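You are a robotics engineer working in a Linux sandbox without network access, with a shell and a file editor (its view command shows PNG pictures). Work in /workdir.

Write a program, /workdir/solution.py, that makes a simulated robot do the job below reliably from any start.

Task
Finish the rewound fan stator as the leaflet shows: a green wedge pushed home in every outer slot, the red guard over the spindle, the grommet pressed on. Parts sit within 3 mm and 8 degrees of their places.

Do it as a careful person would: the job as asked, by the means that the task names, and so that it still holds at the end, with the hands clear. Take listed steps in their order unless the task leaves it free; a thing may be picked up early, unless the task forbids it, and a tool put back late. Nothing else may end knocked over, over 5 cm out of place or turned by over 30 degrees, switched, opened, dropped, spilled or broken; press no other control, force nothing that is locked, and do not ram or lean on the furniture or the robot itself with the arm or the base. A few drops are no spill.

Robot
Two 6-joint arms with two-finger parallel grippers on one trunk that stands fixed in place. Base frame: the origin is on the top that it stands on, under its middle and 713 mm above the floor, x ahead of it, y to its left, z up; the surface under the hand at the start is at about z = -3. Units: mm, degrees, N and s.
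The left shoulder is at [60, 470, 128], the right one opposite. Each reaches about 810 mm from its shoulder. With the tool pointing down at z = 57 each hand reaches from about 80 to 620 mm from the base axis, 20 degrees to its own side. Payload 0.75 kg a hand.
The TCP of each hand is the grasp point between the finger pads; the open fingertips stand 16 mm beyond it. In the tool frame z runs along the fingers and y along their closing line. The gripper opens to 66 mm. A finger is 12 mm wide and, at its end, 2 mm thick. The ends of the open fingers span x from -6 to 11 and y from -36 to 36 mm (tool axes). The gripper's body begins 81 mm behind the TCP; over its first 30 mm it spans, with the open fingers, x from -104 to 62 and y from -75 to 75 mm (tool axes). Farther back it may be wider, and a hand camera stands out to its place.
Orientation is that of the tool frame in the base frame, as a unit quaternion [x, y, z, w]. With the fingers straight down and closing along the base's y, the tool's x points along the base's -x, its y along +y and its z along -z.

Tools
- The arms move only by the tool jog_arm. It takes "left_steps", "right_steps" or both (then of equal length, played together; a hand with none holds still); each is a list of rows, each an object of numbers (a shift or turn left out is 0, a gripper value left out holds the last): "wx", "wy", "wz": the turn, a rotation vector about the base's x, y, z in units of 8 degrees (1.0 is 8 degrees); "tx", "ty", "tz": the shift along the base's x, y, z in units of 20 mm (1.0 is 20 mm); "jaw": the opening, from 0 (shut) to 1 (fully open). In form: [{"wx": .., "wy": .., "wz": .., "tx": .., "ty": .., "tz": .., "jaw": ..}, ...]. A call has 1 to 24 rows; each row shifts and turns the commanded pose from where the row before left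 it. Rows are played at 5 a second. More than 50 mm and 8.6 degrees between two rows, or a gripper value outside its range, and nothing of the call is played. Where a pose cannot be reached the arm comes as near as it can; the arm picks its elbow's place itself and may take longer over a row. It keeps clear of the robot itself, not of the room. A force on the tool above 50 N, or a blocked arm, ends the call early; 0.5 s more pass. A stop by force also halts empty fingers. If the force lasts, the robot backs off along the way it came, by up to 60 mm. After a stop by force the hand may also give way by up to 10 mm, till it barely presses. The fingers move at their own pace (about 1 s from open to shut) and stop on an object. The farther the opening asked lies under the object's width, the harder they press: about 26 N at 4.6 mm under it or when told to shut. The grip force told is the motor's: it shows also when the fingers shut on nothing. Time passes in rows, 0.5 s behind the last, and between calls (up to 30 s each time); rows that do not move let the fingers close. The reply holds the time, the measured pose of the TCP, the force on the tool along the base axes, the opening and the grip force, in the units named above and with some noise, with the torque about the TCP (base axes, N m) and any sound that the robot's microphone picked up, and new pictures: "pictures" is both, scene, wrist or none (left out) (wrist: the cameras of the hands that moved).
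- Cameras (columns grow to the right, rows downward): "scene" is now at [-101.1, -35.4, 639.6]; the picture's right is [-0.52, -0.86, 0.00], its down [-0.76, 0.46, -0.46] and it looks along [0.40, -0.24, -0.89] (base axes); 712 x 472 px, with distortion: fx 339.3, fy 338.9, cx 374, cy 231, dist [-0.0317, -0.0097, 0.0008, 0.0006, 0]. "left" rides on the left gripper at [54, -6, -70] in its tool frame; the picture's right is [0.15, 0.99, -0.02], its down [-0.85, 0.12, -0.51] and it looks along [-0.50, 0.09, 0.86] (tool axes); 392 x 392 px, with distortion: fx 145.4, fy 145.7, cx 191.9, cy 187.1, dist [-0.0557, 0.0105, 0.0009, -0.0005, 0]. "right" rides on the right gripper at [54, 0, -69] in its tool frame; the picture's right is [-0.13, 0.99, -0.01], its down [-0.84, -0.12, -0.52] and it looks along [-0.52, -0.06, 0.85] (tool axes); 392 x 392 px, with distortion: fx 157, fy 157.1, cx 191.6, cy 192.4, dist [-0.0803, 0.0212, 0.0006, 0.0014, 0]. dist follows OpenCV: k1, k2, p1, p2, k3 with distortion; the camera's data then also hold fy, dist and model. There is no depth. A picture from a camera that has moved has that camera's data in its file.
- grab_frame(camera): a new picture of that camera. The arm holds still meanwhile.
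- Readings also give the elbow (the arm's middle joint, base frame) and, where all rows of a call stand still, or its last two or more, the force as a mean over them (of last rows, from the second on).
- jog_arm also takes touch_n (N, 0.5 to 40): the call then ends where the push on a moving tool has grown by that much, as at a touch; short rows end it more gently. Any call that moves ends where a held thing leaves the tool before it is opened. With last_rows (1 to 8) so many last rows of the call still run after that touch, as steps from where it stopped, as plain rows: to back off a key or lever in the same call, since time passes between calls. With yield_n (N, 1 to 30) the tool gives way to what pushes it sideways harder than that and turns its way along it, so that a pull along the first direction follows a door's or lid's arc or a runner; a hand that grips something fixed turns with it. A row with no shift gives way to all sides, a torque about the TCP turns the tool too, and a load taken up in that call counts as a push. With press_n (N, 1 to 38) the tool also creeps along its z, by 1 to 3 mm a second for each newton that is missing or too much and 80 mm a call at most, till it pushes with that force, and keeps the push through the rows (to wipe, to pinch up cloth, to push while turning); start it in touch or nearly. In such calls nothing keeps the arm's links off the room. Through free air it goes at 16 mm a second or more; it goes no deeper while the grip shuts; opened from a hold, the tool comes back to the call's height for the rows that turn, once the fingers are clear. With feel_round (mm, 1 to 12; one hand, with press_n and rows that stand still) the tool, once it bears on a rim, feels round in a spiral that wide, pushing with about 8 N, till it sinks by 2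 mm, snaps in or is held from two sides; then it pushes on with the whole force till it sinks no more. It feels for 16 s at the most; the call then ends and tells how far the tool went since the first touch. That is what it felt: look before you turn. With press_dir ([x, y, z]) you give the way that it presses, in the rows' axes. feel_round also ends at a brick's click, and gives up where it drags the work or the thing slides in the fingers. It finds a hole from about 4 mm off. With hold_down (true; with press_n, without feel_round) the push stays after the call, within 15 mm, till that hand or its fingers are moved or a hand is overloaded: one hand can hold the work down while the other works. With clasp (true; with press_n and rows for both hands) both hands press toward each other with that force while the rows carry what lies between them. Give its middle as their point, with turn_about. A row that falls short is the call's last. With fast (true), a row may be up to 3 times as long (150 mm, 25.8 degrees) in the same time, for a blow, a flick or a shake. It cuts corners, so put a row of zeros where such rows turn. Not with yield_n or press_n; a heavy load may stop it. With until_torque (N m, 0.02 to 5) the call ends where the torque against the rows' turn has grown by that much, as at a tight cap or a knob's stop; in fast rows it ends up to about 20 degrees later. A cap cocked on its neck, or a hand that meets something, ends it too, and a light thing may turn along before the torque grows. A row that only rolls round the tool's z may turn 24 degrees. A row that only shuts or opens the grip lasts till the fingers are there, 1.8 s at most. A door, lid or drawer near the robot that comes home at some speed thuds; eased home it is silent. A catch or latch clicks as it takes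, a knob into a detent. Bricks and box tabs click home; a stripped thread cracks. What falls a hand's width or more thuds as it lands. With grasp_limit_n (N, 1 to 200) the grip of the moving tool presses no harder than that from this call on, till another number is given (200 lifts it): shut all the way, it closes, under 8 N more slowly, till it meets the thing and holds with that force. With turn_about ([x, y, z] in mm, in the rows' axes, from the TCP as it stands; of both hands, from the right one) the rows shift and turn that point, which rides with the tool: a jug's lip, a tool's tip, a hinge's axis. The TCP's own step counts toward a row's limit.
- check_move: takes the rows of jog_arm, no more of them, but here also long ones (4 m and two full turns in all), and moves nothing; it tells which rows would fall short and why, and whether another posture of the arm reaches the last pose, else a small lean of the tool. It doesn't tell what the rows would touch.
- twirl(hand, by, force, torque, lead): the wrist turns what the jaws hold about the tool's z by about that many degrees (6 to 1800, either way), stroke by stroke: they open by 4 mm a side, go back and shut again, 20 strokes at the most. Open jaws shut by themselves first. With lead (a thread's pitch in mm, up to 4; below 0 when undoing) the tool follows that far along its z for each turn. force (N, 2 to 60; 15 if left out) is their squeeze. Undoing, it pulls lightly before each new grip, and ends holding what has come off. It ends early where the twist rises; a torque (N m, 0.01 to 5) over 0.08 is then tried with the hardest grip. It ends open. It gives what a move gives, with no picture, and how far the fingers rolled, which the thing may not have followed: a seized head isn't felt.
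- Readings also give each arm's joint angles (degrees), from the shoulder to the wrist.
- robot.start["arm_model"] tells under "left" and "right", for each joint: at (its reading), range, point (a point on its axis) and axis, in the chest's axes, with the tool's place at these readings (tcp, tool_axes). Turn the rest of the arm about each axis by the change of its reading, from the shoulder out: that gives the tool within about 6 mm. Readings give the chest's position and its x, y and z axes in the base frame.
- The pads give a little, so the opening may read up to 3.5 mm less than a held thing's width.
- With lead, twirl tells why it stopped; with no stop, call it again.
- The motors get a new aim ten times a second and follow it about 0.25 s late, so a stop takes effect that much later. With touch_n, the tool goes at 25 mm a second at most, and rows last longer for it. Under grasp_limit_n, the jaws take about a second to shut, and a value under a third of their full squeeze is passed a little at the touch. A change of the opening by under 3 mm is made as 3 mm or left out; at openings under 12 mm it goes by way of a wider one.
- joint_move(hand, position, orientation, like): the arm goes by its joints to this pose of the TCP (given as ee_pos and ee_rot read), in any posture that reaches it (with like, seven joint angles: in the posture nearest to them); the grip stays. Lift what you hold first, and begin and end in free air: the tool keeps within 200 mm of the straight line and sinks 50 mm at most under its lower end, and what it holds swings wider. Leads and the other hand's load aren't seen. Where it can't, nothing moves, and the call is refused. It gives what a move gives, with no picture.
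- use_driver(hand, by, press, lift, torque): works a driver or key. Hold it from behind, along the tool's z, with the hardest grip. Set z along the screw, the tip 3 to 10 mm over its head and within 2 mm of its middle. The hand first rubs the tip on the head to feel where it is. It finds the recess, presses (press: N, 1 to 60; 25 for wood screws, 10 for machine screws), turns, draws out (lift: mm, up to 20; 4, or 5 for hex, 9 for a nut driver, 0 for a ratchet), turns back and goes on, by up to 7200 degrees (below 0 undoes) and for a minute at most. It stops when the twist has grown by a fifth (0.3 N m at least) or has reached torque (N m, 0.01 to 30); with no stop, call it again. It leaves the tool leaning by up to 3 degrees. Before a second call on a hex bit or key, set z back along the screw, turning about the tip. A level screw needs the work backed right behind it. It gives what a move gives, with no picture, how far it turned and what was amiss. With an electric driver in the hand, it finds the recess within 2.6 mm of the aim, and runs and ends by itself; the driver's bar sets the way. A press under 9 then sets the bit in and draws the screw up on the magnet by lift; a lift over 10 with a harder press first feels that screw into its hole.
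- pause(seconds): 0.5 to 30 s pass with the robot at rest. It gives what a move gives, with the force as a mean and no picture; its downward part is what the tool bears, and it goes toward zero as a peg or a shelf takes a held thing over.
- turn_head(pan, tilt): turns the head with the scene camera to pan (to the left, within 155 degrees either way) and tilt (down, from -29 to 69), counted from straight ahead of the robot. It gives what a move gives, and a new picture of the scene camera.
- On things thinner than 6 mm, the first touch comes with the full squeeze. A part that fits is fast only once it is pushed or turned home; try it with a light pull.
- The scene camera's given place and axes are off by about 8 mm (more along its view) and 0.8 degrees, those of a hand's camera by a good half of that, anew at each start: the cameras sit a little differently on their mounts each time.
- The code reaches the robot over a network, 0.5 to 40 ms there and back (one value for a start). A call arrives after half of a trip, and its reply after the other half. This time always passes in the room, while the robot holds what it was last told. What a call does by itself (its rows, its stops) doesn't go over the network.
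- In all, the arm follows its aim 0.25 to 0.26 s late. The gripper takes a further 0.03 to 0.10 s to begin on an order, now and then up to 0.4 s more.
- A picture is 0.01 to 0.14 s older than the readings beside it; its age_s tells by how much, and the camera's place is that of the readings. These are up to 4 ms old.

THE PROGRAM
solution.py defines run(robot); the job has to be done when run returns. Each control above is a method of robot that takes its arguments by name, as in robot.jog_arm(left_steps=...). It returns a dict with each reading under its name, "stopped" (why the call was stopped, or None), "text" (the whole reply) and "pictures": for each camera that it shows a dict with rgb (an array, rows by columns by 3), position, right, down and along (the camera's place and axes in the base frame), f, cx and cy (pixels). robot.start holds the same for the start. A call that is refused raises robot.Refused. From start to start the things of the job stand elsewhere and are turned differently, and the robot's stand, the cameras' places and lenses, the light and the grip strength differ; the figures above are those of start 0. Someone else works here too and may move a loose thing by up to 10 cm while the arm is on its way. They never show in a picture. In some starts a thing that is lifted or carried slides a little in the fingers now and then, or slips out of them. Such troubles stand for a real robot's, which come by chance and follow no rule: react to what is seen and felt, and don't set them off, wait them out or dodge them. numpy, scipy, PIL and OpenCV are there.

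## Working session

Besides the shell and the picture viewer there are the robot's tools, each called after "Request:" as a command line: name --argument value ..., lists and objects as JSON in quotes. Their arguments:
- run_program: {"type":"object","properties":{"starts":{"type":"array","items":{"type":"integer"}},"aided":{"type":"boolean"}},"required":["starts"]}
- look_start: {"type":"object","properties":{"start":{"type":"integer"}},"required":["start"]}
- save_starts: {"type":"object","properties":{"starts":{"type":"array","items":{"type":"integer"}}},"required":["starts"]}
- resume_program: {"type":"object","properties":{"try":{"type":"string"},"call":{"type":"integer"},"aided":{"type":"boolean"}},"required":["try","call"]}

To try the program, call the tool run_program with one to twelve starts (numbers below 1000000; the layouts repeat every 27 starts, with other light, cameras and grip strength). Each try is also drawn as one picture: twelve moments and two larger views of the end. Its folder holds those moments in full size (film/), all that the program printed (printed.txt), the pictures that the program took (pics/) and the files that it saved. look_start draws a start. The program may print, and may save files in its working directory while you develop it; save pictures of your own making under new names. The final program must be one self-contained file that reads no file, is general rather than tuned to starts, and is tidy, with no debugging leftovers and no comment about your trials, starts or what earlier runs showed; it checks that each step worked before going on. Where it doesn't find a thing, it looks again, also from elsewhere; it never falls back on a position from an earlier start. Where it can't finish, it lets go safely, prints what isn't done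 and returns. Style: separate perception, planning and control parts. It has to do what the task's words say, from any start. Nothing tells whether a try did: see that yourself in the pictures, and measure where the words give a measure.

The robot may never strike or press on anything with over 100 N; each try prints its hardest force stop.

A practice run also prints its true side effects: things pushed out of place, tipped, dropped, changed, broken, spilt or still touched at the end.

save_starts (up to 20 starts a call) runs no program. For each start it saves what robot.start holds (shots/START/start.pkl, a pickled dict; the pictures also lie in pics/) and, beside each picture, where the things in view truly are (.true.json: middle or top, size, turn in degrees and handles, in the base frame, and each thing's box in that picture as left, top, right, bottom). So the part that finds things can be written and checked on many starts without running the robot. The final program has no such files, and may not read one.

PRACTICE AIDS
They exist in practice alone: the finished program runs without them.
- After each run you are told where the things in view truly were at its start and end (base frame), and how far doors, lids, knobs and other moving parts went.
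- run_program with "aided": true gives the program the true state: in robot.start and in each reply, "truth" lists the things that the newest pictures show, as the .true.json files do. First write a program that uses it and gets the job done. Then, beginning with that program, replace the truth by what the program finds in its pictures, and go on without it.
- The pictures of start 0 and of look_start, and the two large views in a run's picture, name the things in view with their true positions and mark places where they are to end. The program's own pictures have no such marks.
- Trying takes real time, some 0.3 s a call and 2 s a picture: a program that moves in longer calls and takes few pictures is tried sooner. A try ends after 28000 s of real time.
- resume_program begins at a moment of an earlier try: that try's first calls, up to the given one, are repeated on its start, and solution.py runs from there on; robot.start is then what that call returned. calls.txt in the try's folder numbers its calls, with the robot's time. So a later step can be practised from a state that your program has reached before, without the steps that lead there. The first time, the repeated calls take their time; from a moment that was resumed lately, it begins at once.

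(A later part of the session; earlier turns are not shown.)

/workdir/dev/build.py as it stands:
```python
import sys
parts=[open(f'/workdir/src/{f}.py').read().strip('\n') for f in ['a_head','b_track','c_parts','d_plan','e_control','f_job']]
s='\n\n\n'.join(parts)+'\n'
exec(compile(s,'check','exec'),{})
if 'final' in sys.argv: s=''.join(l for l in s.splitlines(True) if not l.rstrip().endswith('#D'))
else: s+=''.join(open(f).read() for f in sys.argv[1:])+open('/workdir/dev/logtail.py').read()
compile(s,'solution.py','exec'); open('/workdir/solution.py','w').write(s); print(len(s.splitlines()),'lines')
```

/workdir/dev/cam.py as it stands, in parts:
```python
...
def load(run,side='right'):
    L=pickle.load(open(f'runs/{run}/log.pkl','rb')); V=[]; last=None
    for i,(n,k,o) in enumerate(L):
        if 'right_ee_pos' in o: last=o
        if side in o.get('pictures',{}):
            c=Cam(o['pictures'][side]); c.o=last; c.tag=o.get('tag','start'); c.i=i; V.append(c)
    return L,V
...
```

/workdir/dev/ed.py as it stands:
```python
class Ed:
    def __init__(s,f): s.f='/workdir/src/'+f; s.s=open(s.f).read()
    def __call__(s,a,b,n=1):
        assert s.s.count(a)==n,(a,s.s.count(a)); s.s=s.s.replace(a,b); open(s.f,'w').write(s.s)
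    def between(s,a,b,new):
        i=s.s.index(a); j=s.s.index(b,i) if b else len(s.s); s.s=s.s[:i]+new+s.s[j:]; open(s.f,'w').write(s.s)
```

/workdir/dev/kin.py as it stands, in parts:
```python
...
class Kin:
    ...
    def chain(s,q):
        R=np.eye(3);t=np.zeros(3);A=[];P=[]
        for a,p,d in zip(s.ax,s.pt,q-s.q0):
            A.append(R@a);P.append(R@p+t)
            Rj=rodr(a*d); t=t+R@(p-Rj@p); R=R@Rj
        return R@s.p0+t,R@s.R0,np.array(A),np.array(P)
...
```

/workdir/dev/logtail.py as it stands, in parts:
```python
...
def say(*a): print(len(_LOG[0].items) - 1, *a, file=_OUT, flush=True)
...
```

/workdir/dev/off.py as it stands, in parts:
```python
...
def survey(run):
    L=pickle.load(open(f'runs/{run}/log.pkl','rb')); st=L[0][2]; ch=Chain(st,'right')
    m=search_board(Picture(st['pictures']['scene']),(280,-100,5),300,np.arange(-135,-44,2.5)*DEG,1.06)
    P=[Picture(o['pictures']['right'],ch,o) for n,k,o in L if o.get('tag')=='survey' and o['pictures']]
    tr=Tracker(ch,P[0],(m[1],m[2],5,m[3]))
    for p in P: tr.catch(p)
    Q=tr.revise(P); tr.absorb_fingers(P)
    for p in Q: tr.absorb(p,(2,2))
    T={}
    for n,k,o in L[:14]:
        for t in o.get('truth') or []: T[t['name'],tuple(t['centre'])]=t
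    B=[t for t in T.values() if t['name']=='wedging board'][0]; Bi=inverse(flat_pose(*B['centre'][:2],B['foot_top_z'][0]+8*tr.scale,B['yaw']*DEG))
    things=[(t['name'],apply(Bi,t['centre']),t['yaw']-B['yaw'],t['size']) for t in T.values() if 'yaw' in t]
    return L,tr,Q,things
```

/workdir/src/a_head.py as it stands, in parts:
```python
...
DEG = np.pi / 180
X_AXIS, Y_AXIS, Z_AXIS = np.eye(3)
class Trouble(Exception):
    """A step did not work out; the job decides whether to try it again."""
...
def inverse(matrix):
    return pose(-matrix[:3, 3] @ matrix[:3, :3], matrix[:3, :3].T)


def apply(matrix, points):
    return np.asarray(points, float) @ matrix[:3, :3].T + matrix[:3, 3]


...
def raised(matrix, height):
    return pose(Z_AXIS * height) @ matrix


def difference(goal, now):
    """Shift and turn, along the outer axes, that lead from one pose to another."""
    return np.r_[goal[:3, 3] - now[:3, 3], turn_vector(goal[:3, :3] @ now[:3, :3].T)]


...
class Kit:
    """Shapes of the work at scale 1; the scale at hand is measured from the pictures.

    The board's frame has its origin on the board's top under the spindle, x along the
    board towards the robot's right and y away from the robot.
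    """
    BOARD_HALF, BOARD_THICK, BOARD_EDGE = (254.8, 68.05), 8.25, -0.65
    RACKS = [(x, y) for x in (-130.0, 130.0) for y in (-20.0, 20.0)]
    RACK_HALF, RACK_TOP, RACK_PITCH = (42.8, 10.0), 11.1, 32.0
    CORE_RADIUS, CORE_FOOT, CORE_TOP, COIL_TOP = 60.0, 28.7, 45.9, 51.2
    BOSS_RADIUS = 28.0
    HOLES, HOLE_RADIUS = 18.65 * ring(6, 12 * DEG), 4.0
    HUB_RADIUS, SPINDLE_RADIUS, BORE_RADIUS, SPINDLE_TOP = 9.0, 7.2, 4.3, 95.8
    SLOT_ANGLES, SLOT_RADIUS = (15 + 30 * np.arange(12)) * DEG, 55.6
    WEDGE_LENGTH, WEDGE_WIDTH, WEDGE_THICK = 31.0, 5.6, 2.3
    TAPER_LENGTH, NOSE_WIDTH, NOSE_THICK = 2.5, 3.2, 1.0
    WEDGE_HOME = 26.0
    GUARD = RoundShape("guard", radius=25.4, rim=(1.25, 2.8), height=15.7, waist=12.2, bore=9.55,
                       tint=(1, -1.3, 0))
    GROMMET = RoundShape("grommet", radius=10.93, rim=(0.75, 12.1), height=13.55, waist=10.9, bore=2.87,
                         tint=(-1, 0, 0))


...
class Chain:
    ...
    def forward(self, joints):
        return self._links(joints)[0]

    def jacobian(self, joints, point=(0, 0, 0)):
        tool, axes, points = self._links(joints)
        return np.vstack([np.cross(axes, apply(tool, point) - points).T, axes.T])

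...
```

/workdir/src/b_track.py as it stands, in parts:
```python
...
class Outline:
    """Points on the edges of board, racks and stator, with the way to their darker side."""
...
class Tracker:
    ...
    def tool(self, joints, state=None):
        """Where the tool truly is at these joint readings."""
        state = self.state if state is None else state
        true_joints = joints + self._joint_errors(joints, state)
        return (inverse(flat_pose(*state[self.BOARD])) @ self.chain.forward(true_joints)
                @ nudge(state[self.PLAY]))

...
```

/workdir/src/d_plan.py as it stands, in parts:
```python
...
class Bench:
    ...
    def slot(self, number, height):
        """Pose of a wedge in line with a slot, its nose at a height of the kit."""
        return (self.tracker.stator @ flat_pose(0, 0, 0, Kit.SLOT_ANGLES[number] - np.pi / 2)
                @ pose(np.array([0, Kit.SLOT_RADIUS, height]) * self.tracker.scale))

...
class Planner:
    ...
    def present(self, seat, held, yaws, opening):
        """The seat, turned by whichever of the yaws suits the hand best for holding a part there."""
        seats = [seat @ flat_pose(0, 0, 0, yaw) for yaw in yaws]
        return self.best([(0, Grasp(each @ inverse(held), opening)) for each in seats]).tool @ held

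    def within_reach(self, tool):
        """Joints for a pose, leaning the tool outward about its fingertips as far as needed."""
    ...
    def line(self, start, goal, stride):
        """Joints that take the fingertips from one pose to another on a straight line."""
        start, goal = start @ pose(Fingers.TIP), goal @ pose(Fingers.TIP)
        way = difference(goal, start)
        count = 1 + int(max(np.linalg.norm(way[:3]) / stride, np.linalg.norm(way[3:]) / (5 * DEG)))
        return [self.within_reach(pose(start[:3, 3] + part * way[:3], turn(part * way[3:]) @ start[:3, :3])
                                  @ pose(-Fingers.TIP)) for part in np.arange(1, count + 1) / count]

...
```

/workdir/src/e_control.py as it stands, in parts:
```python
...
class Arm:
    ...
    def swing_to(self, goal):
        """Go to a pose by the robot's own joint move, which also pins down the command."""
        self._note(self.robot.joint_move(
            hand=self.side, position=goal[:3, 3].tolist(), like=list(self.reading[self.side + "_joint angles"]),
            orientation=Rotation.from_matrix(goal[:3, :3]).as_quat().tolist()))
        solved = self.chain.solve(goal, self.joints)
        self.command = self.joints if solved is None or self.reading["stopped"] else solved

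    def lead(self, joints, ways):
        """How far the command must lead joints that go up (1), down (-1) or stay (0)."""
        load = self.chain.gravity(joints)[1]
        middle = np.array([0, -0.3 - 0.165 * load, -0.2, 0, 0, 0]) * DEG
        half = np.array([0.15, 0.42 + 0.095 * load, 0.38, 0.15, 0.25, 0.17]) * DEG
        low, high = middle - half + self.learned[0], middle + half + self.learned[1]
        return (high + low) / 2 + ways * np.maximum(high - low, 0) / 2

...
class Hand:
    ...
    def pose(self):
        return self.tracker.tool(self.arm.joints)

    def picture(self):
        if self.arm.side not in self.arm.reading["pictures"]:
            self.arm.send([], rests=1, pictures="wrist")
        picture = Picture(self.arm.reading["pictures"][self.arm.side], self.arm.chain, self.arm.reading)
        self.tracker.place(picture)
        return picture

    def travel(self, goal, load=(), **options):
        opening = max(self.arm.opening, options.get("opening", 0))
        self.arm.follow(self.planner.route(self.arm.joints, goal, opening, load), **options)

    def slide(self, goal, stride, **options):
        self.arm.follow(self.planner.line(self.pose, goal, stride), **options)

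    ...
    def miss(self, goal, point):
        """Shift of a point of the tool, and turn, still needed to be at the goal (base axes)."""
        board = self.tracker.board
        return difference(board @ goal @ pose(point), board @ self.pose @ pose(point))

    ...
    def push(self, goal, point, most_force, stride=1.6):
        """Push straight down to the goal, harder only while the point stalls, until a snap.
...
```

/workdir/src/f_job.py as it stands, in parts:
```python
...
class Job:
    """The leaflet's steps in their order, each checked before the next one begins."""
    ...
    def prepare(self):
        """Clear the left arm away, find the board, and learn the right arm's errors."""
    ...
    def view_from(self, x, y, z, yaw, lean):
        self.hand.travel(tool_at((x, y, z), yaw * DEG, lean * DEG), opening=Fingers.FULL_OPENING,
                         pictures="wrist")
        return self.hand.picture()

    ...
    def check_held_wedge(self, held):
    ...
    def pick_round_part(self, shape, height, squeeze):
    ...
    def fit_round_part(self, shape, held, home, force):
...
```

```bash
cd /workdir && awk '$1>=89 && $1<=101' runs/014_start1/out.txt | cut -c1-190; grep cloud runs/014_start1/out.txt | cut -c1-150; python - <<'E'
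import pickle,numpy as np
L=pickle.load(open('runs/014_start1/log.pkl','rb'))
for i in range(90,102):
    n,k,o=L[i]; rows=k.get('right_steps',[])
    print(i,n,o['stack'][-2:],len(rows),np.round([sum(r.get(a,0) for r in rows)*20 for a in('tx','ty','tz')],1),o['right_ee_pos'],o['right_joint angles'])
E
```

```text
89    follow [-0. -1. -1.  0.  1. -0.] [ 0.09  0.07  0.01 -0.04  0.1   0.23]
89   look (103, 104) [ 184.57 -126.99    5.57] [-0.12 -0.16] [-84.98  -0.38]
89  held 0.88 [ 2.97  0.   42.45] [-0.36  0.09 -0.16  0.12  0.03  0.  ] 1.1
89 best 0.06734756084458703 29.87396513884181 [ 61.56   9.12 103.58  -1.22  66.66 -19.29] 7 [ 0. -0. -1.]
91    follow [-0.  1. -1.  0.  1.  1.] [ 0.17  0.1  -0.12  0.17 -0.19  0.1 ]
92    follow [ 0.  0.  0.  0. -1.  0.] [-0.08 -0.14  0.22  0.19 -0.19 -0.16]
92   look (85, 85) [ 184.5  -126.91    5.59] [-0.12 -0.17] [-84.98  -0.55]
92  held 0.86 [ 2.62  0.09 42.29] [-0.09 -0.06 -0.24 -0.51  1.75  0.  ] 1.1
92    aim 1.63
93    shift [ 0.    0.   -0.    0.   -0.38  0.52] [ 0.02  0.   -0.02  0.02 -0.5   0.36]
93    aim 0.69
94    shift [0.  0.  0.  0.  0.  0.4] [ 0.03 -0.02  0.03 -0.14 -0.03  0.49]
94    aim 0.85
95    shift [-0.59  0.   -0.    1.19  0.   -1.49] [-0.59 -0.02  0.01  0.91  0.12 -1.42]
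95    aim 0.95
96    shift [0.17 0.   0.   0.   0.   0.  ] [ 0.06  0.   -0.   -0.01 -0.    0.08]
96    aim 0.6
98    push 0.0 [-0.26  0.51  4.52] [6.34, 11.3, 2.53] 1.3 
99    push 0.0 [-0.46  0.05 -8.48] [4.42, 7.98, 8.07] 1.1 
100    push 0.0 [-0.59  0.12 -6.96] [1.19, 3.6, 8.44] 1.1 
101    push 0.0 [-0.48 -0.05 -6.01] [2.63, 4.78, 9.61] 1.1  snap
101  pushed 3.0 True
14 cloud 1360 0.98 [98.83 -5.67  0.7 ] [-0.  0.  1.] [-0.7   0.72 -0.  ]
14 cloud 1307 0.97 [-179.7    23.39    0.43] [0. 0. 1.] [-0.98  0.21  0.  ]
14 cloud 1127 0.98 [155.    43.96   0.63] [ 0. -0.  1.] [-0.97  0.23  0.  ]
14 cloud 955 0.97 [97.4  34.81  0.61] [0. 0. 1.] [-0.96 -0.29  0.  ]
14 cloud 950 0.98 [-120.07   37.91    0.65] [0. 0. 1.] [-0.97  0.25  0.  ]
14 cloud 899 0.98 [137.86   0.62   0.55] [ 0. -0.  1.] [-1.    0.09  0.  ]
14 cloud 898 0.81 [-73.14 -24.69   0.53] [-0. -0.  1.] [-1.    0.01 -0.  ]
14 cloud 684 0.98 [-132.7    20.25    0.41] [0. 0. 1.] [-1.  0.  0.]
14 cloud 658 0.86 [-132.03  -20.43    0.32] [ 0.02 -0.    1.  ] [-1.   -0.03  0.02]
14 cloud 657 0.98 [165.26 -20.53   0.26] [0. 0. 1.] [-1.    0.01  0.  ]
14 cloud 628 0.98 [132.71 -20.56   0.28] [-0.  0.  1.] [-1.  0. -0.]
14 cloud 603 0.97 [-165.34  -20.45   -0.24] [-0. -0.  1.] [-1.   -0.09 -0.  ]
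90 joint_move ['insert_wedge', 'swing_to'] 0 [0 0 0] [192.1, -221.9, 91.4] [63.0, -8.5, 0.0, 126.9, -1.6, 60.8, -76.9]
91 jog_arm ['follow', 'send'] 15 [55.7 87.2 12.4] [248.1, -134.9, 109.5] [61.4, 8.3, 0.0, 102.6, -1.4, 68.7, -19.4]
92 jog_arm ['follow', 'send'] 8 [ -3.6  -1.2 -13.8] [247.4, -132.6, 99.6] [61.6, 9.2, 0.0, 103.4, -1.4, 66.9, -19.2]
93 jog_arm ['shift', 'send'] 4 [3.4 2.9 8.6] [248.1, -130.9, 99.7] [61.6, 9.2, 0.0, 103.4, -1.4, 66.4, -18.8]
94 jog_arm ['shift', 'send'] 4 [-0.1  0.1  0.1] [248.3, -131.1, 99.7] [61.6, 9.2, 0.0, 103.4, -1.5, 66.4, -18.3]
95 jog_arm ['shift', 'send'] 4 [ 0.8 -0.5 -0.1] [249.0, -132.1, 99.7] [61.1, 9.2, 0.0, 103.4, -0.7, 66.5, -19.7]
96 jog_arm ['shift', 'send'] 4 [-1.5  0.3  0. ] [248.7, -131.9, 99.7] [61.2, 9.2, 0.0, 103.4, -0.7, 66.5, -19.6]
97 jog_arm ['shift', 'send'] 11 [  0.7  -1.8 -17.4] [248.1, -132.4, 89.0] [61.1, 10.8, 0.0, 103.4, -0.6, 66.4, -19.7]
98 jog_arm ['press', 'send'] 5 [-2.8 -2.8 -2.9] [246.9, -134.1, 80.0] [61.3, 10.0, 0.0, 106.4, -0.9, 62.1, -19.2]
99 jog_arm ['press', 'send'] 5 [-0.1  0.  -9.3] [246.8, -134.0, 75.8] [61.3, 10.0, 0.0, 107.4, -1.0, 60.6, -19.1]
100 jog_arm ['press', 'send'] 5 [-0.   0.  -4.3] [246.8, -134.2, 74.3] [61.4, 10.0, 0.0, 107.7, -1.0, 60.1, -19.1]
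101 jog_arm ['press', 'send'] 5 [-0.   0.  -1.5] [246.7, -134.1, 73.4] [61.4, 10.0, 0.0, 107.9, -1.0, 59.7, -19.1]
```

View /workdir/runs/014_start1/film.png

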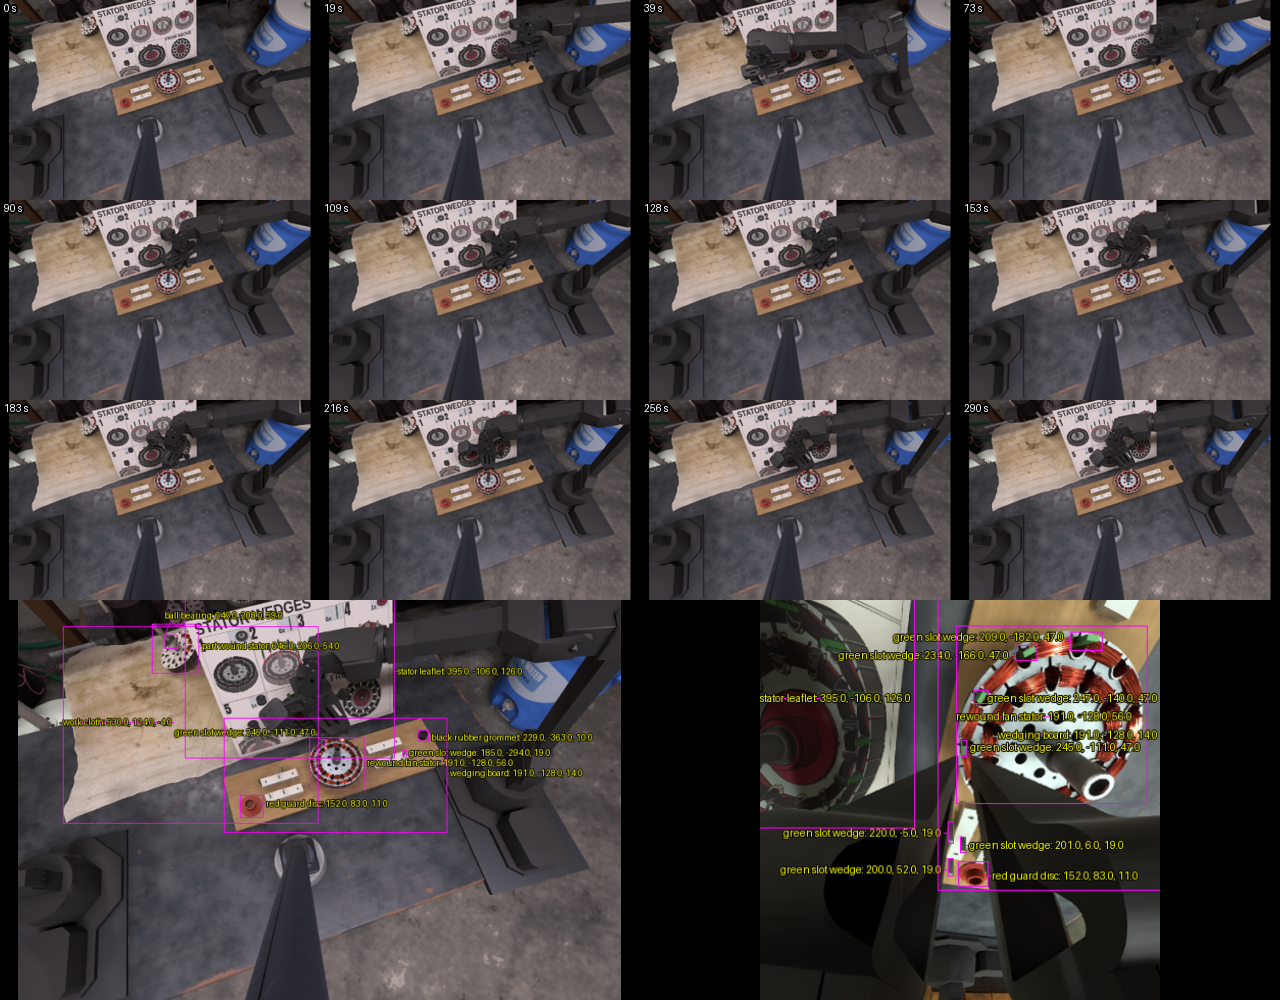

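```bash
cd /workdir && cat > dev/show.py <<'E'
# usage: show.py run out cols scale x0,y0,x1,y1 call...
import sys,pickle,numpy as np,cv2
run,out,cols,sc,box=sys.argv[1:6]; cols=int(cols); sc=float(sc); x0,y0,x1,y1=map(int,box.split(','))
L=pickle.load(open(f'runs/{run}/log.pkl','rb')); ims=[]
for c in sys.argv[6:]:
    for cam,p in L[int(c)][2]['pictures'].items():
        im=cv2.resize(np.asarray(p['rgb'],np.uint8)[y0:y1,x0:x1,::-1],None,fx=sc,fy=sc,interpolation=cv2.INTER_CUBIC)
        cv2.putText(im,c,(2,12),0,.45,(0,255,255)); ims.append(im)
while len(ims)%cols: ims.append(ims[0]*0)
cv2.imwrite(out,np.vstack([np.hstack(ims[i:i+cols]) for i in range(0,len(ims),cols)]))
E
python dev/show.py 014_start1 /tmp/a.png 4 4 150,135,230,235 22 59 89 112 25 62 92 115
```

```text
(no output)
```

View /tmp/a.png

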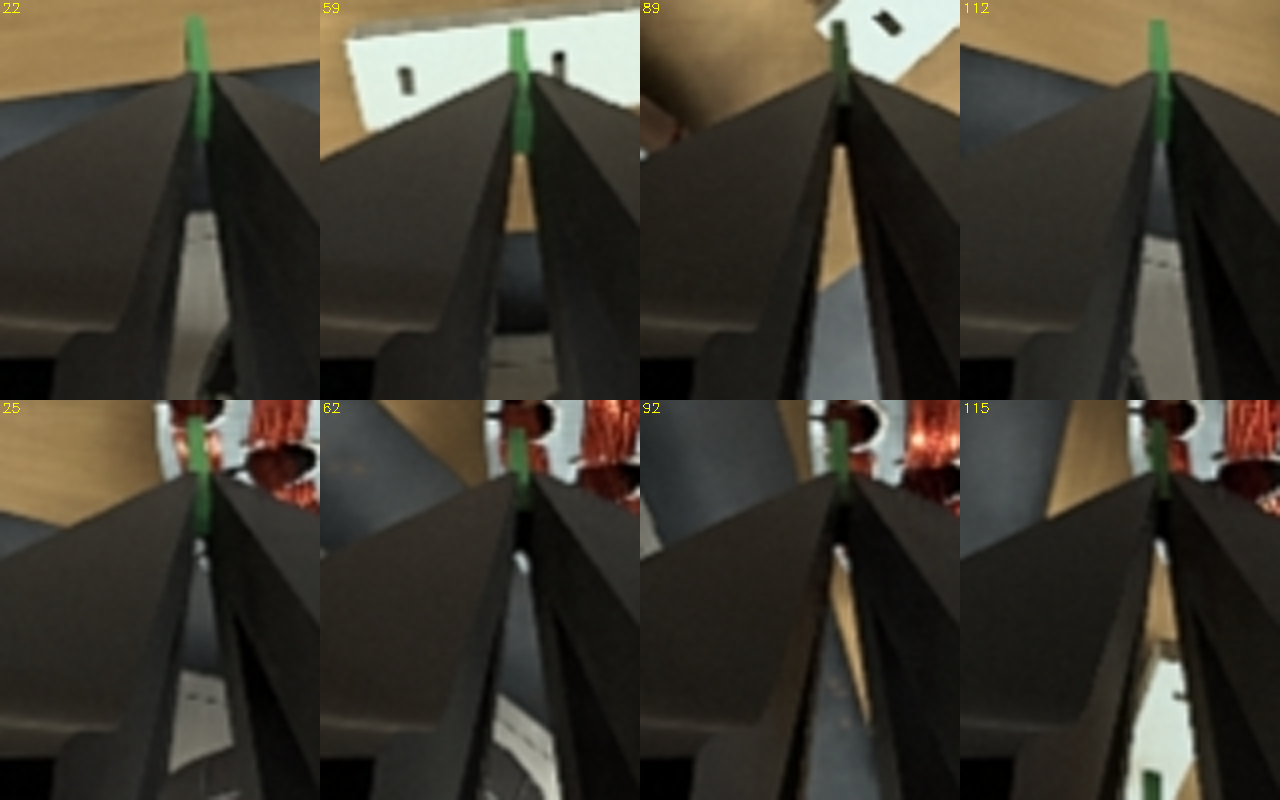

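```bash
cd /workdir && python - <<'E'
exec(open('dev/ed.py').read())
e=Ed('d_plan.py')
e("MAST_RADIUS = 60.0","MAST_RADIUS = 45.0")
e.between("        start = self.tracker.tool(joints)\n        for height",None,'''        start, best_room, best = self.tracker.tool(joints), -10.0, None
        for height in max(start[2, 3], goal[2, 3]) + self.RISE * np.arange(16):
            first, last = (raised(end, height - end[2, 3]) for end in (start, goal))
            ends = self.within_reach(first), self.within_reach(last)
            count = 1 + int(max(np.linalg.norm(last[:3, 3] - first[:3, 3]) / self.STRIDE,
                                np.abs(ends[1] - ends[0]).max() / (7 * DEG)))
            room = min(self.room(self.tracker.tool(each), opening, load)
                       for each in np.linspace(*ends, 3 * count + 1))
            if room > best_room + 1:
                best_room, best = room, (first, np.linspace(*ends, count + 1), last)
            if best_room >= min(self.ROUTE_ROOM, 2.0 * count - 4):
                break
        if best is None:
            raise Trouble("there is no clear way for the hand")
        first, across, last = best
        say('  route', round(best_room, 1), round(first[2, 3]))  #D
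        return [*self.line(start, first, self.RISE), *across, *self.line(last, goal, self.RISE)]
''')
e=Ed('e_control.py')
e('''    def aim(self, goal''','''    def over(self, goal, point, height):
        """The pose from which lowering the shoulder alone brings the point down to the goal."""
        joints = self.planner.within_reach(goal)
        return self.tracker.tool(joints + self.SHOULDER * height / self.arm.chain.jacobian(joints, point)[2, 1])

    def aim(self, goal''')
e('''        command = joints + self.arm.lead(joints, ways) - force''','''        far = np.abs(joints - self.arm.joints) > 0.6 * DEG
        ways[far] = np.sign(joints - self.arm.joints)[far]
        command = joints + self.arm.lead(joints, ways) - force''')
e('''        force, short = 0.0, -self.miss(goal, point)[2]
''','''        goal = pose(apply(goal, point), self.pose[:3, :3]) @ pose(-point)
        short = -self.miss(goal, point)[2]
''')
e("def push(self, goal, point, most_force, stride=1.6):","def push(self, goal, point, force, most_force, stride=1.6):")
e=Ed('f_job.py')
e.between("        above = raised(self.bench.slot(number, Kit.CORE_TOP), self.HOVER)","            self.hand.aim(raised(mouth, -1), nose",'''        slot = self.bench.slot(number, Kit.CORE_TOP)
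        flip = inverse(slot) @ self.planner.present(slot, held, (0, np.pi), 7)
        load = [apply(held, np.outer(np.arange(0, 30, 5), Z_AXIS))]
        above = self.hand.over(slot @ flip @ inverse(held), held[:3, 3], self.HOVER)
        self.arm.swing_to(self.arm.chain.forward(self.arm.command))
        self.hand.travel(raised(above, 10), load)
        for aside in (0, 0, 1.2, -1.2, 2.4, -2.4):
            self.hand.slide(above, 3.0, pictures="wrist")
            seen = self.check_held_wedge(held)
            if np.linalg.norm(difference(seen, held)[:3]) > 1.8:
                held = seen
            nose = held[:3, 3]
            mouth = self.bench.slot(number, Kit.CORE_TOP) @ pose(X_AXIS * aside) @ flip @ inverse(held)
''')
e("nose, 2.5)[0] < 2","nose, 0.5, 3)[0] < 2")
e("nose, 28)","nose, 3, 28)")
e("point, force))  #D","point, 0.5, force))  #D")
e('''        self.hand.slide(above @ inverse(held), 3.0, pictures="wrist")''','''        self.hand.slide(self.hand.over(raised(above, -self.HOVER) @ inverse(held), held[:3, 3], self.HOVER), 3.0, pictures="wrist")''')
E
python dev/build.py
```

```text
1519 lines
```

Request:
run_program --starts '[1]' --aided true

```text
start 1: the program crashed; ended at 257 s after 121 calls; force stops 0; side effects: stator wedge is still touched; picture: runs/015_start1/film.png
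truly, at the start (base frame, mm): red guard disc middle [152.0, 83.0, 11.0], turned 162.0 degrees; black rubber grommet middle [229.0, -363.0, 10.0], turned 61.0 degrees; green slot wedge middle [194.0, -227.0, 19.0], turned -130.0 degrees; green slot wedge middle [182.0, -262.0, 19.0], turned -85.0 degrees; green slot wedge middle [185.0, -294.0, 19.0], turned 95.0 degrees; green slot wedge middle [234.0, -222.0, 19.0], turned 111.0 degrees; green slot wedge middle [203.0, -265.0, 19.0], turned 89.0 degrees; green slot wedge middle [248.0, -279.0, 19.0], turned 85.0 degrees; stator leaflet middle [395.0, -106.0, 126.0], turned -85.0 degrees; rewound fan stator middle [192.0, -128.0, 56.0], turned -85.0 degrees; wedging board middle [192.0, -128.0, 14.0], turned -85.0 degrees; ball bearing middle [646.0, 208.0, 59.0], turned -85.0 degrees; part wound stator middle [646.0, 206.0, 54.0], turned -85.0 degrees
truly, at the end (base frame, mm): red guard disc middle [152.0, 83.0, 11.0], turned 162.0 degrees; black rubber grommet middle [229.0, -363.0, 10.0], turned 61.0 degrees; green slot wedge middle [201.0, 6.0, 19.0], turned 95.0 degrees; green slot wedge middle [247.0, -140.0, 46.0], turned 170.0 degrees; green slot wedge middle [182.0, -262.0, 19.0], turned -85.0 degrees; green slot wedge middle [185.0, -294.0, 19.0], turned 95.0 degrees; green slot wedge middle [247.0, -109.0, 73.0], turned -161.0 degrees; green slot wedge middle [234.0, -166.0, 46.0], turned 138.0 degrees; green slot wedge middle [209.0, -182.0, 47.0], turned 108.0 degrees; rewound fan stator middle [191.0, -128.0, 56.0], turned -87.0 degrees; wedging board middle [191.0, -128.0, 14.0], turned -85.0 degrees; stator leaflet middle [395.0, -106.0, 126.0], turned -85.0 degrees; work cloth middle [530.0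, 124.0, -4.0], its own corners [[218.0, 497.0, -3.0], [334.0, -310.0, -4.0], [805.0, -209.0, -5.0], [735.0, 524.0, -3.0]], 100% lying open; ball bearing middle [646.0, 208.0, 59.0], turned -85.0 degrees; part wound stator middle [646.0, 206.0, 54.0], turned -85.0 degrees
Traceback (most recent call last):
  File "solution.py", line 1517, in run
    _run(r)
    ~~~~^^^
  File "solution.py", line 1482, in run
    Job(robot).work()
    ~~~~~~~~~~~~~~~^^
  File "solution.py", line 1470, in work
    self.insert_wedge(number, self.pick_wedge(wedge))
    ~~~~~~~~~~~~~~~~~^^^^^^^^^^^^^^^^^^^^^^^^^^^^^^^^
  File "solution.py", line 1396, in insert_wedge
    seen = self.check_held_wedge(held)
  File "solution.py", line 1384, in check_held_wedge
    raise Trouble("the wedge has left the fingers")
<run_path>.Trouble: the wedge has left the fingers
```

```bash
cd /workdir; grep -v "follow\|shift\|cloud\| push \| look\| aim\|best\|route" runs/015_start1/out.txt | cut -c1-150 | head -150
```

```text
14 fingers 57 0.14628097043061083
14 guard [(array([-213.5 ,  -22.35,    0.03]), 0.98), (array([-213.51,  -22.35,    0.03]), 0.98), (array([-213.51,  -22.35,    0.03]), 0.98), (array([
14 grommet [(array([237.49,  18.29,  -0.06]), 1.0), (array([237.49,  18.29,  -0.06]), 1.0), (array([-220.69,  -23.49,   -0.62]), 0.31), (array([147.6 
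14 SLOT 0
15  hover 0.99 [ 0.13 -0.04 -0.    0.   -0.    2.25]
21  shut 1.3 26.5 [ 0.27 -0.44 -0.53]
23  held 0.98 [ 3.22  0.   43.15] [-0.1  -0.38  0.36  0.99 -0.07  0.  ] 1.3
26  held 0.93 [ 3.12 -0.38 43.51] [-0.5   0.11  0.29 -0.1  -0.31 -0.01] 1.1
47  pushed 1.1 True
50  seated 0.98 [-0.03 -0.03 -1.69]
50 SLOT 1
51  hover 0.99 [-0.12 -0.05 -0.01 -0.    0.   -2.9 ]
59  shut 1.3 25.8 [-1.02 -1.26 -0.19]
61  held 0.98 [ 4.68  0.   42.8 ] [-0.89  0.37  0.31 -0.43 -1.14  0.  ] 1.1
64  held 0.91 [ 3.79  0.37 43.11] [-0.69 -0.18  0.14 -0.12 -0.43  0.  ] 1.1
79  pushed 0.5 True
82  seated 0.98 [-0.11  0.18 -1.48]
82 SLOT 2
83  hover 0.97 [ 0.08  0.23 -0.01  0.    0.    0.37]
87  shut 1.3 26.4 [ 0.1  -0.38  0.16]
89  held 0.91 [ 3.75  0.   42.46] [-0.31 -0.2  -0.06  0.56  0.05  0.  ] 1.1
92  held 0.88 [ 3.44 -0.2  42.4 ] [-0.21  0.23  0.02 -1.25  0.82  0.  ] 1.1
107  pushed 1.7 True
110  seated 0.98 [ 0.01  0.33 -2.08]
110 SLOT 3
111  hover 0.99 [-0.14 -0.01 -0.01 -0.    0.   -0.38]
116  shut 1.3 26.3 [-0.64  0.33 -0.43]
118  held 0.98 [ 4.06  0.   43.04] [-0.39  0.    0.29  0.3   0.09  0.  ] 1.1
121  held 0.0 [ 3.67  0.   43.34] [-2.03 -0.36 -0.26  0.33 -2.1  -0.01] 1.1
```

```bash
cd /workdir && python dev/show.py 015_start1 /tmp/a.png 4 4 150,125,230,205 118 121 92 64; awk '$1>=82 && $1<=110' runs/015_start1/out.txt | cut -c1-150
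```

```text
82    follow [-0. -0. -1.  0.  1. -0.] [-0.01  0.12 -0.09 -0.01  0.05  0.1 ]
82   look (116, 117) [ 185.84 -127.3     5.35] [-0.07 -0.08] [-85.3   -0.08]
82  seated 0.98 [-0.11  0.18 -1.48]
82 SLOT 2
82 best 0.274758734600906 11.125932765120115 [ 63.17  -3.58 131.67  -1.29  50.67 -78.71] 12 [ 0.  0. -1.]
82   route 21.5 94
83    follow [ 0.  1.  1. -0. -1.  0.] [-0.14  0.07  0.03  0.21  0.1  -0.4 ]
83   look (94, 96) [ 186.27 -127.66    5.37] [-0.12 -0.12] [-85.32  -0.06]
83  hover 0.97 [ 0.08  0.23 -0.01  0.    0.    0.37]
84    follow [-0.  1.  0.  0. -1. -0.] [-0.06 -0.    0.    0.05  0.09 -0.02]
84    aim 0.67
87  shut 1.3 26.4 [ 0.1  -0.38  0.16]
88    follow [-0. -0. -0.  0.  1. -0.] [-0.08 -0.07  0.11 -0.03 -0.12 -0.08]
89    follow [-0. -1. -1.  0.  1. -0.] [-0.07  0.03  0.01  0.    0.12 -0.06]
89   look (101, 104) [ 186.36 -127.6     5.38] [-0.13 -0.15] [-85.34  -0.05]
89  held 0.91 [ 3.75  0.   42.46] [-0.31 -0.2  -0.06  0.56  0.05  0.  ] 1.1
89 best 0.06938161103855049 20.9385532556999 [ 61.43  10.16 104.01  -0.84  65.46 -19.88] 7 [ 0.   -0.01 -1.  ]
90   route 11.8 108
91    follow [-0.  1. -1.  0.  0.  1.] [ 0.15  0.24 -0.32  0.01 -0.    0.06]
92    follow [ 0.  0.  0.  0. -1.  0.] [-0.07  0.03 -0.11  0.02 -0.03 -0.28]
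92   look (83, 83) [ 186.38 -127.51    5.42] [-0.14 -0.16] [-85.34  -0.04]
92  held 0.88 [ 3.44 -0.2  42.4 ] [-0.21  0.23  0.02 -1.25  0.82  0.  ] 1.1
92    aim 1.21
93    shift [ 0.    0.    0.    0.   -0.3  -0.41] [ 0.03  0.03 -0.06 -0.06  0.02 -0.28]
93    aim 0.94
94    shift [ 0.   0.   0.   0.  -0.3  0. ] [ 0.   -0.03  0.05 -0.01 -0.37  0.01]
94    aim 0.44
96    push 0.5 [-0.03 -0.05 -2.59] [1.21, 2.41, 3.96] 1.1 
97    push 0.3 [-0.13  0.06 -1.5 ] [1.7, 3.95, 4.98] 1.1 
98    push 0.3 [ 0.01 -0.01 -0.58] [0.68, 1.41, 5.16] 1.1 
99    push 0.3 [0.01 0.   0.  ] [1.43, 1.81, 6.36] 1.1 
100    push 3 [  0.07   0.38 -14.48] [1.33, 2.62, 6.19] 1.1 
101    push 1.8 [  0.05   0.46 -12.54] [1.63, 3.2, 6.84] 1.1 
102    push 1.8 [  0.18   0.52 -11.14] [1.42, 2.52, 7.14] 1.1 
103    push 1.8 [-0.09  0.35 -9.83] [0.98, 2.14, 8.65] 1.1 
104    push 1.8 [-0.15  0.22 -9.34] [1.12, 1.59, 9.32] 1.1 
105    push 3.1 [-0.16  0.3  -8.91] [1.16, 1.79, 11.06] 1.1 
106    push 4.5 [ 0.26  1.4  -5.81] [-0.93, -0.38, 8.23] 1.1 
107    push 2.7 [ 0.31  1.45 -4.7 ] [-0.76, -1.57, 9.19] 1.1  snap
107  pushed 1.7 True
110    follow [ 0. -0. -1. -0.  1.  0.] [-0.    0.16 -0.05 -0.04 -0.08  0.2 ]
110   look (100, 100) [ 186.21 -127.46    5.44] [-0.14 -0.21] [-85.33  -0.7 ]
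110  seated 0.98 [ 0.01  0.33 -2.08]
110 SLOT 3
110 best 0.12117813371967152 16.034969528602105 [ 55.64   1.03 126.07  -1.3   51.87  34.71] 12 [ 0.  0. -1.]
110   route 23.0 95
```

View /tmp/a.png

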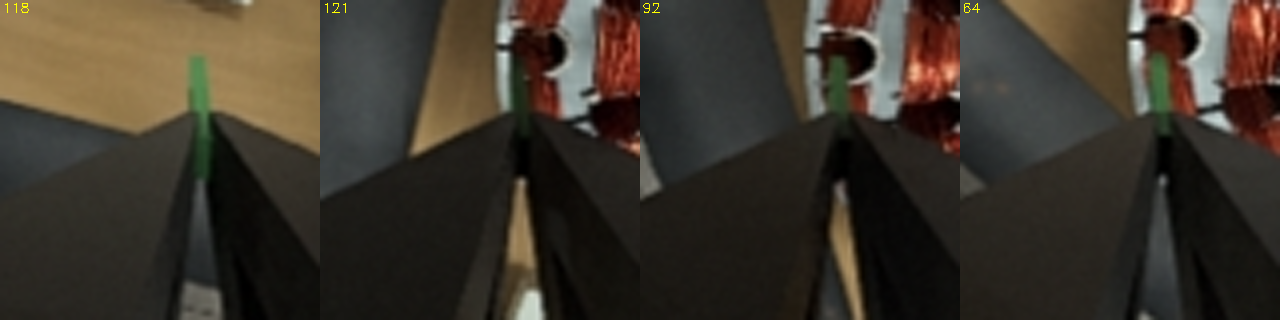

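```bash
cd /workdir && python - <<'E'
exec(open('dev/ed.py').read())
e=Ed('f_job.py')
e('''        if likeness < 0.5 or self.arm.opening < 0.4:
            raise Trouble("the wedge has left the fingers")
        return inverse(picture.tool) @ seen
''','''        if self.arm.opening < 0.4:
            raise Trouble("the wedge has left the fingers")
        return inverse(picture.tool) @ seen if likeness > 0.75 else held
''')
E
cat > dev/exp3.py <<'E'

def _work(self):
    self.prepare()
    say('GUARD')
    held = self.pick_round_part(Kit.GUARD, 9.0, 200)
    self.tracker.covered |= {Outline.HOLE, Outline.BORE}
    self.fit_round_part(Kit.GUARD, held, Kit.CORE_TOP, 6)
    say('GROMMET')
    self.fit_round_part(Kit.GROMMET, self.pick_round_part(Kit.GROMMET, 4.0, 200), Kit.SPINDLE_TOP - 14, 25)
    self.view_from(0, 30, 190, 90, 0)
    self.view_from(0, -40, 190, 90, 20)
Job.work = _work
E
python dev/build.py dev/exp3.py
```

```text
1531 lines
```

Request:
run_program --starts '[1,2,3,26]' --aided true

```text
start 1: the program ran to its end; ended at 214 s after 99 calls; force stops 0; side effects: none; picture: runs/016_start1/film.png
truly, at the start (base frame, mm): red guard disc middle [152.0, 83.0, 11.0], turned 162.0 degrees; black rubber grommet middle [229.0, -363.0, 10.0], turned 61.0 degrees; green slot wedge middle [194.0, -227.0, 19.0], turned -130.0 degrees; green slot wedge middle [182.0, -262.0, 19.0], turned -85.0 degrees; green slot wedge middle [185.0, -294.0, 19.0], turned 95.0 degrees; green slot wedge middle [234.0, -222.0, 19.0], turned 111.0 degrees; green slot wedge middle [203.0, -265.0, 19.0], turned 89.0 degrees; green slot wedge middle [248.0, -279.0, 19.0], turned 85.0 degrees; stator leaflet middle [395.0, -106.0, 126.0], turned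 -85.0 degrees; rewound fan stator middle [192.0, -128.0, 56.0], turned -85.0 degrees; wedging board middle [192.0, -128.0, 14.0], turned -85.0 degrees; ball bearing middle [646.0, 208.0, 59.0], turned -85.0 degrees; part wound stator middle [646.0, 206.0, 54.0], turned -85.0 degrees
truly, at the end (base frame, mm): red guard disc middle [191.0, -128.0, 58.0], turned 147.0 degrees; black rubber grommet middle [192.0, -128.0, 99.0], turned 91.0 degrees; green slot wedge middle [161.0, -57.0, 19.0], turned 93.0 degrees; green slot wedge middle [220.0, -5.0, 19.0], turned 78.0 degrees; green slot wedge middle [182.0, -262.0, 19.0], turned -85.0 degrees; green slot wedge middle [185.0, -294.0, 19.0], turned 95.0 degrees; green slot wedge middle [234.0, -222.0, 19.0], turned 111.0 degrees; green slot wedge middle [204.0, -265.0, 19.0], turned 89.0 degrees; green slot wedge middle [248.0, -279.0, 19.0], turned 85.0 degrees; rewound fan stator middle [192.0, -128.0, 56.0], turned -85.0 degrees; wedging board middle [192.0, -128.0, 14.0], turned -85.0 degrees; stator leaflet middle [395.0, -106.0, 126.0], turned -85.0 degrees; ball bearing middle [646.0, 208.0, 59.0], turned -85.0 degrees; part wound stator middle [646.0, 206.0, 54.0], turned -85.0 degrees

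start 2: the program crashed; ended at 0 s after 1 calls; force stops 0; side effects: none; picture: runs/016_start2/film.png
truly, at the start (base frame, mm): red guard disc middle [291.0, 150.0, 12.0], turned -152.0 degrees; black rubber grommet middle [332.0, -332.0, 11.0], turned -81.0 degrees; green slot wedge middle [265.0, -15.0, 20.0], turned 99.0 degrees; green slot wedge middle [260.0, 18.0, 20.0], turned 105.0 degrees; green slot wedge middle [249.0, 67.0, 20.0], turned -56.0 degrees; green slot wedge middle [307.0, -24.0, 20.0], turned -116.0 degrees; green slot wedge middle [301.0, 25.0, 20.0], turned 99.0 degrees; green slot wedge middle [299.0, 76.0, 20.0], turned 96.0 degrees; green slot wedge middle [286.0, -235.0, 20.0], turned 116.0 degrees; green slot wedge middle [324.0, -243.0, 20.0], turned -89.0 degrees; green slot wedge middle [322.0, -274.0, 20.0], turned -48.0 degrees; green slot wedge middle [339.0, -211.0, 20.0], turned 99.0 degrees; green slot wedge middle [344.0, -244.0, 20.0], turned -73.0 degrees; rewound fan stator middle [302.0, -113.0, 58.0], turned -81.0 degrees; wedging board middle [302.0, -113.0, 15.0], turned -81.0 degrees; stator leaflet middle [503.0, -76.0, 128.0], turned -81.0 degrees
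truly, at the end (base frame, mm): red guard disc middle [291.0, 150.0, 12.0], turned -152.0 degrees; black rubber grommet middle [332.0, -332.0, 11.0], turned -81.0 degrees; green slot wedge middle [265.0, -15.0, 20.0], turned 99.0 degrees; green slot wedge middle [260.0, 18.0, 20.0], turned 105.0 degrees; green slot wedge middle [249.0, 67.0, 20.0], turned -56.0 degrees; green slot wedge middle [307.0, -24.0, 20.0], turned -116.0 degrees; green slot wedge middle [301.0, 25.0, 20.0], turned 99.0 degrees; green slot wedge middle [299.0, 76.0, 20.0], turned 96.0 degrees; green slot wedge middle [286.0, -235.0, 20.0], turned 116.0 degrees; green slot wedge middle [324.0, -243.0, 20.0], turned -89.0 degrees; green slot wedge middle [322.0, -274.0, 20.0], turned -48.0 degrees; green slot wedge middle [339.0, -211.0, 20.0], turned 99.0 degrees; green slot wedge middle [344.0, -244.0, 20.0], turned -73.0 degrees; rewound fan stator middle [302.0, -113.0, 58.0], turned -81.0 degrees; wedging board middle [302.0, -113.0, 15.0], turned -81.0 degrees; stator leaflet middle [503.0, -76.0, 128.0], turned -81.0 degrees
Traceback (most recent call last):
  File "solution.py", line 1529, in run
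    _run(r)
    ~~~~^^^
  File "solution.py", line 1482, in run
    Job(robot).work()
    ~~~~~~~~~~~~~~~^^
  File "solution.py", line 1485, in _work
    self.prepare()
    ~~~~~~~~~~~~^^
  File "solution.py", line 1298, in prepare
    left.swing_to(pose(place, UPSIDE_DOWN))
    ~~~~~~~~~~~~~^^^^^^^^^^^^^^^^^^^^^^^^^^
  File "solution.py", line 1112, in swing_to
    self._note(self.robot.joint_move(
               ~~~~~~~~~~~~~~~~~~~~~^
  File "solution.py", line 1508, in g
    out = f(**k); fr = sys._getframe(1); names = []
Refused: it found no way there; nothing moved

start 3: the program ran to its end; ended at 220 s after 104 calls; force stops 0; side effects: none; picture: runs/016_start3/film.png
truly, at the start (base frame, mm): red guard disc middle [294.0, 17.0, 12.0], turned 68.0 degrees; black rubber grommet middle [284.0, -436.0, 11.0], turned 80.0 degrees; green slot wedge middle [269.0, -114.0, 20.0], turned 93.0 degrees; green slot wedge middle [249.0, -90.0, 20.0], turned -96.0 degrees; green slot wedge middle [249.0, -31.0, 20.0], turned 122.0 degrees; green slot wedge middle [291.0, -123.0, 20.0], turned 98.0 degrees; green slot wedge middle [291.0, -90.0, 20.0], turned 84.0 degrees; green slot wedge middle [298.0, -35.0, 20.0], turned -84.0 degrees; green slot wedge middle [242.0, -310.0, 20.0], turned 108.0 degrees; green slot wedge middle [230.0, -360.0, 20.0], turned 106.0 degrees; green slot wedge middle [273.0, -324.0, 20.0], turned -65.0 degrees; green slot wedge middle [279.0, -357.0, 20.0], turned 103.0 degrees; stator leaflet middle [474.0, -221.0, 121.0], turned -90.0 degrees; rewound fan stator middle [271.0, -227.0, 58.0], turned -90.0 degrees; wedging board middle [271.0, -227.0, 15.0], turned -90.0 degrees
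truly, at the end (base frame, mm): red guard disc middle [270.0, -227.0, 60.0], turned 53.0 degrees; black rubber grommet middle [270.0, -227.0, 102.0], turned 124.0 degrees; green slot wedge middle [249.0, -90.0, 20.0], turned -96.0 degrees; green slot wedge middle [249.0, -31.0, 20.0], turned 122.0 degrees; green slot wedge middle [242.0, -310.0, 20.0], turned 108.0 degrees; green slot wedge middle [230.0, -360.0, 20.0], turned 106.0 degrees; green slot wedge middle [227.0, -411.0, 20.0], turned 61.0 degrees; green slot wedge middle [273.0, -324.0, 20.0], turned -65.0 degrees; green slot wedge middle [279.0, -357.0, 20.0], turned 103.0 degrees; rewound fan stator middle [270.0, -227.0, 58.0], turned -90.0 degrees; wedging board middle [271.0, -227.0, 15.0], turned -90.0 degrees; stator leaflet middle [474.0, -221.0, 121.0], turned -90.0 degrees

start 26: the program crashed; ended at 0 s after 1 calls; force stops 0; side effects: none; picture: runs/016_start26/film.png
truly, at the start (base frame, mm): red guard disc middle [233.0, 165.0, 17.0], turned -56.0 degrees; black rubber grommet middle [218.0, -316.0, 16.0], turned -172.0 degrees; green slot wedge middle [207.0, -18.0, 26.0], turned 92.0 degrees; green slot wedge middle [206.0, -220.0, 26.0], turned 93.0 degrees; green slot wedge middle [207.0, -255.0, 26.0], turned 100.0 degrees; green slot wedge middle [209.0, -291.0, 26.0], turned -89.0 degrees; green slot wedge middle [250.0, -218.0, 26.0], turned -83.0 degrees; green slot wedge middle [251.0, -253.0, 26.0], turned -80.0 degrees; green slot wedge middle [228.0, -289.0, 26.0], turned 63.0 degrees; stator leaflet middle [426.0, -96.0, 125.0], turned -87.0 degrees; rewound fan stator middle [223.0, -111.0, 65.0], turned -87.0 degrees; wedging board middle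 [223.0, -111.0, 20.0], turned -87.0 degrees; work cloth middle [571.0, 129.0, 0.0], its own corners [[272.0, 513.0, 1.0], [358.0, -298.0, 0.0], [833.0, -214.0, 0.0], [790.0, 521.0, 1.0]], 100% lying open
truly, at the end (base frame, mm): red guard disc middle [233.0, 165.0, 17.0], turned -56.0 degrees; black rubber grommet middle [218.0, -316.0, 16.0], turned -172.0 degrees; green slot wedge middle [207.0, -18.0, 26.0], turned 92.0 degrees; green slot wedge middle [206.0, -220.0, 26.0], turned 93.0 degrees; green slot wedge middle [207.0, -255.0, 26.0], turned 100.0 degrees; green slot wedge middle [209.0, -291.0, 26.0], turned -89.0 degrees; green slot wedge middle [250.0, -218.0, 26.0], turned -83.0 degrees; green slot wedge middle [251.0, -253.0, 26.0], turned -80.0 degrees; green slot wedge middle [228.0, -289.0, 26.0], turned 63.0 degrees; stator leaflet middle [426.0, -96.0, 125.0], turned -87.0 degrees; rewound fan stator middle [223.0, -111.0, 65.0], turned -87.0 degrees; wedging board middle [223.0, -111.0, 20.0], turned -87.0 degrees; work cloth middle [571.0, 129.0, 0.0], its own corners [[272.0, 513.0, 1.0], [358.0, -298.0, 0.0], [833.0, -214.0, 0.0], [790.0, 521.0, 1.0]], 100% lying open
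Traceback (most recent call last):
  File "solution.py", line 1529, in run
    _run(r)
    ~~~~^^^
  File "solution.py", line 1482, in run
    Job(robot).work()
    ~~~~~~~~~~~~~~~^^
  File "solution.py", line 1485, in _work
    self.prepare()
    ~~~~~~~~~~~~^^
  File "solution.py", line 1298, in prepare
    left.swing_to(pose(place, UPSIDE_DOWN))
    ~~~~~~~~~~~~~^^^^^^^^^^^^^^^^^^^^^^^^^^
  File "solution.py", line 1112, in swing_to
    self._note(self.robot.joint_move(
               ~~~~~~~~~~~~~~~~~~~~~^
  File "solution.py", line 1508, in g
    out = f(**k); fr = sys._getframe(1); names = []
Refused: it found no way there; nothing moved
```

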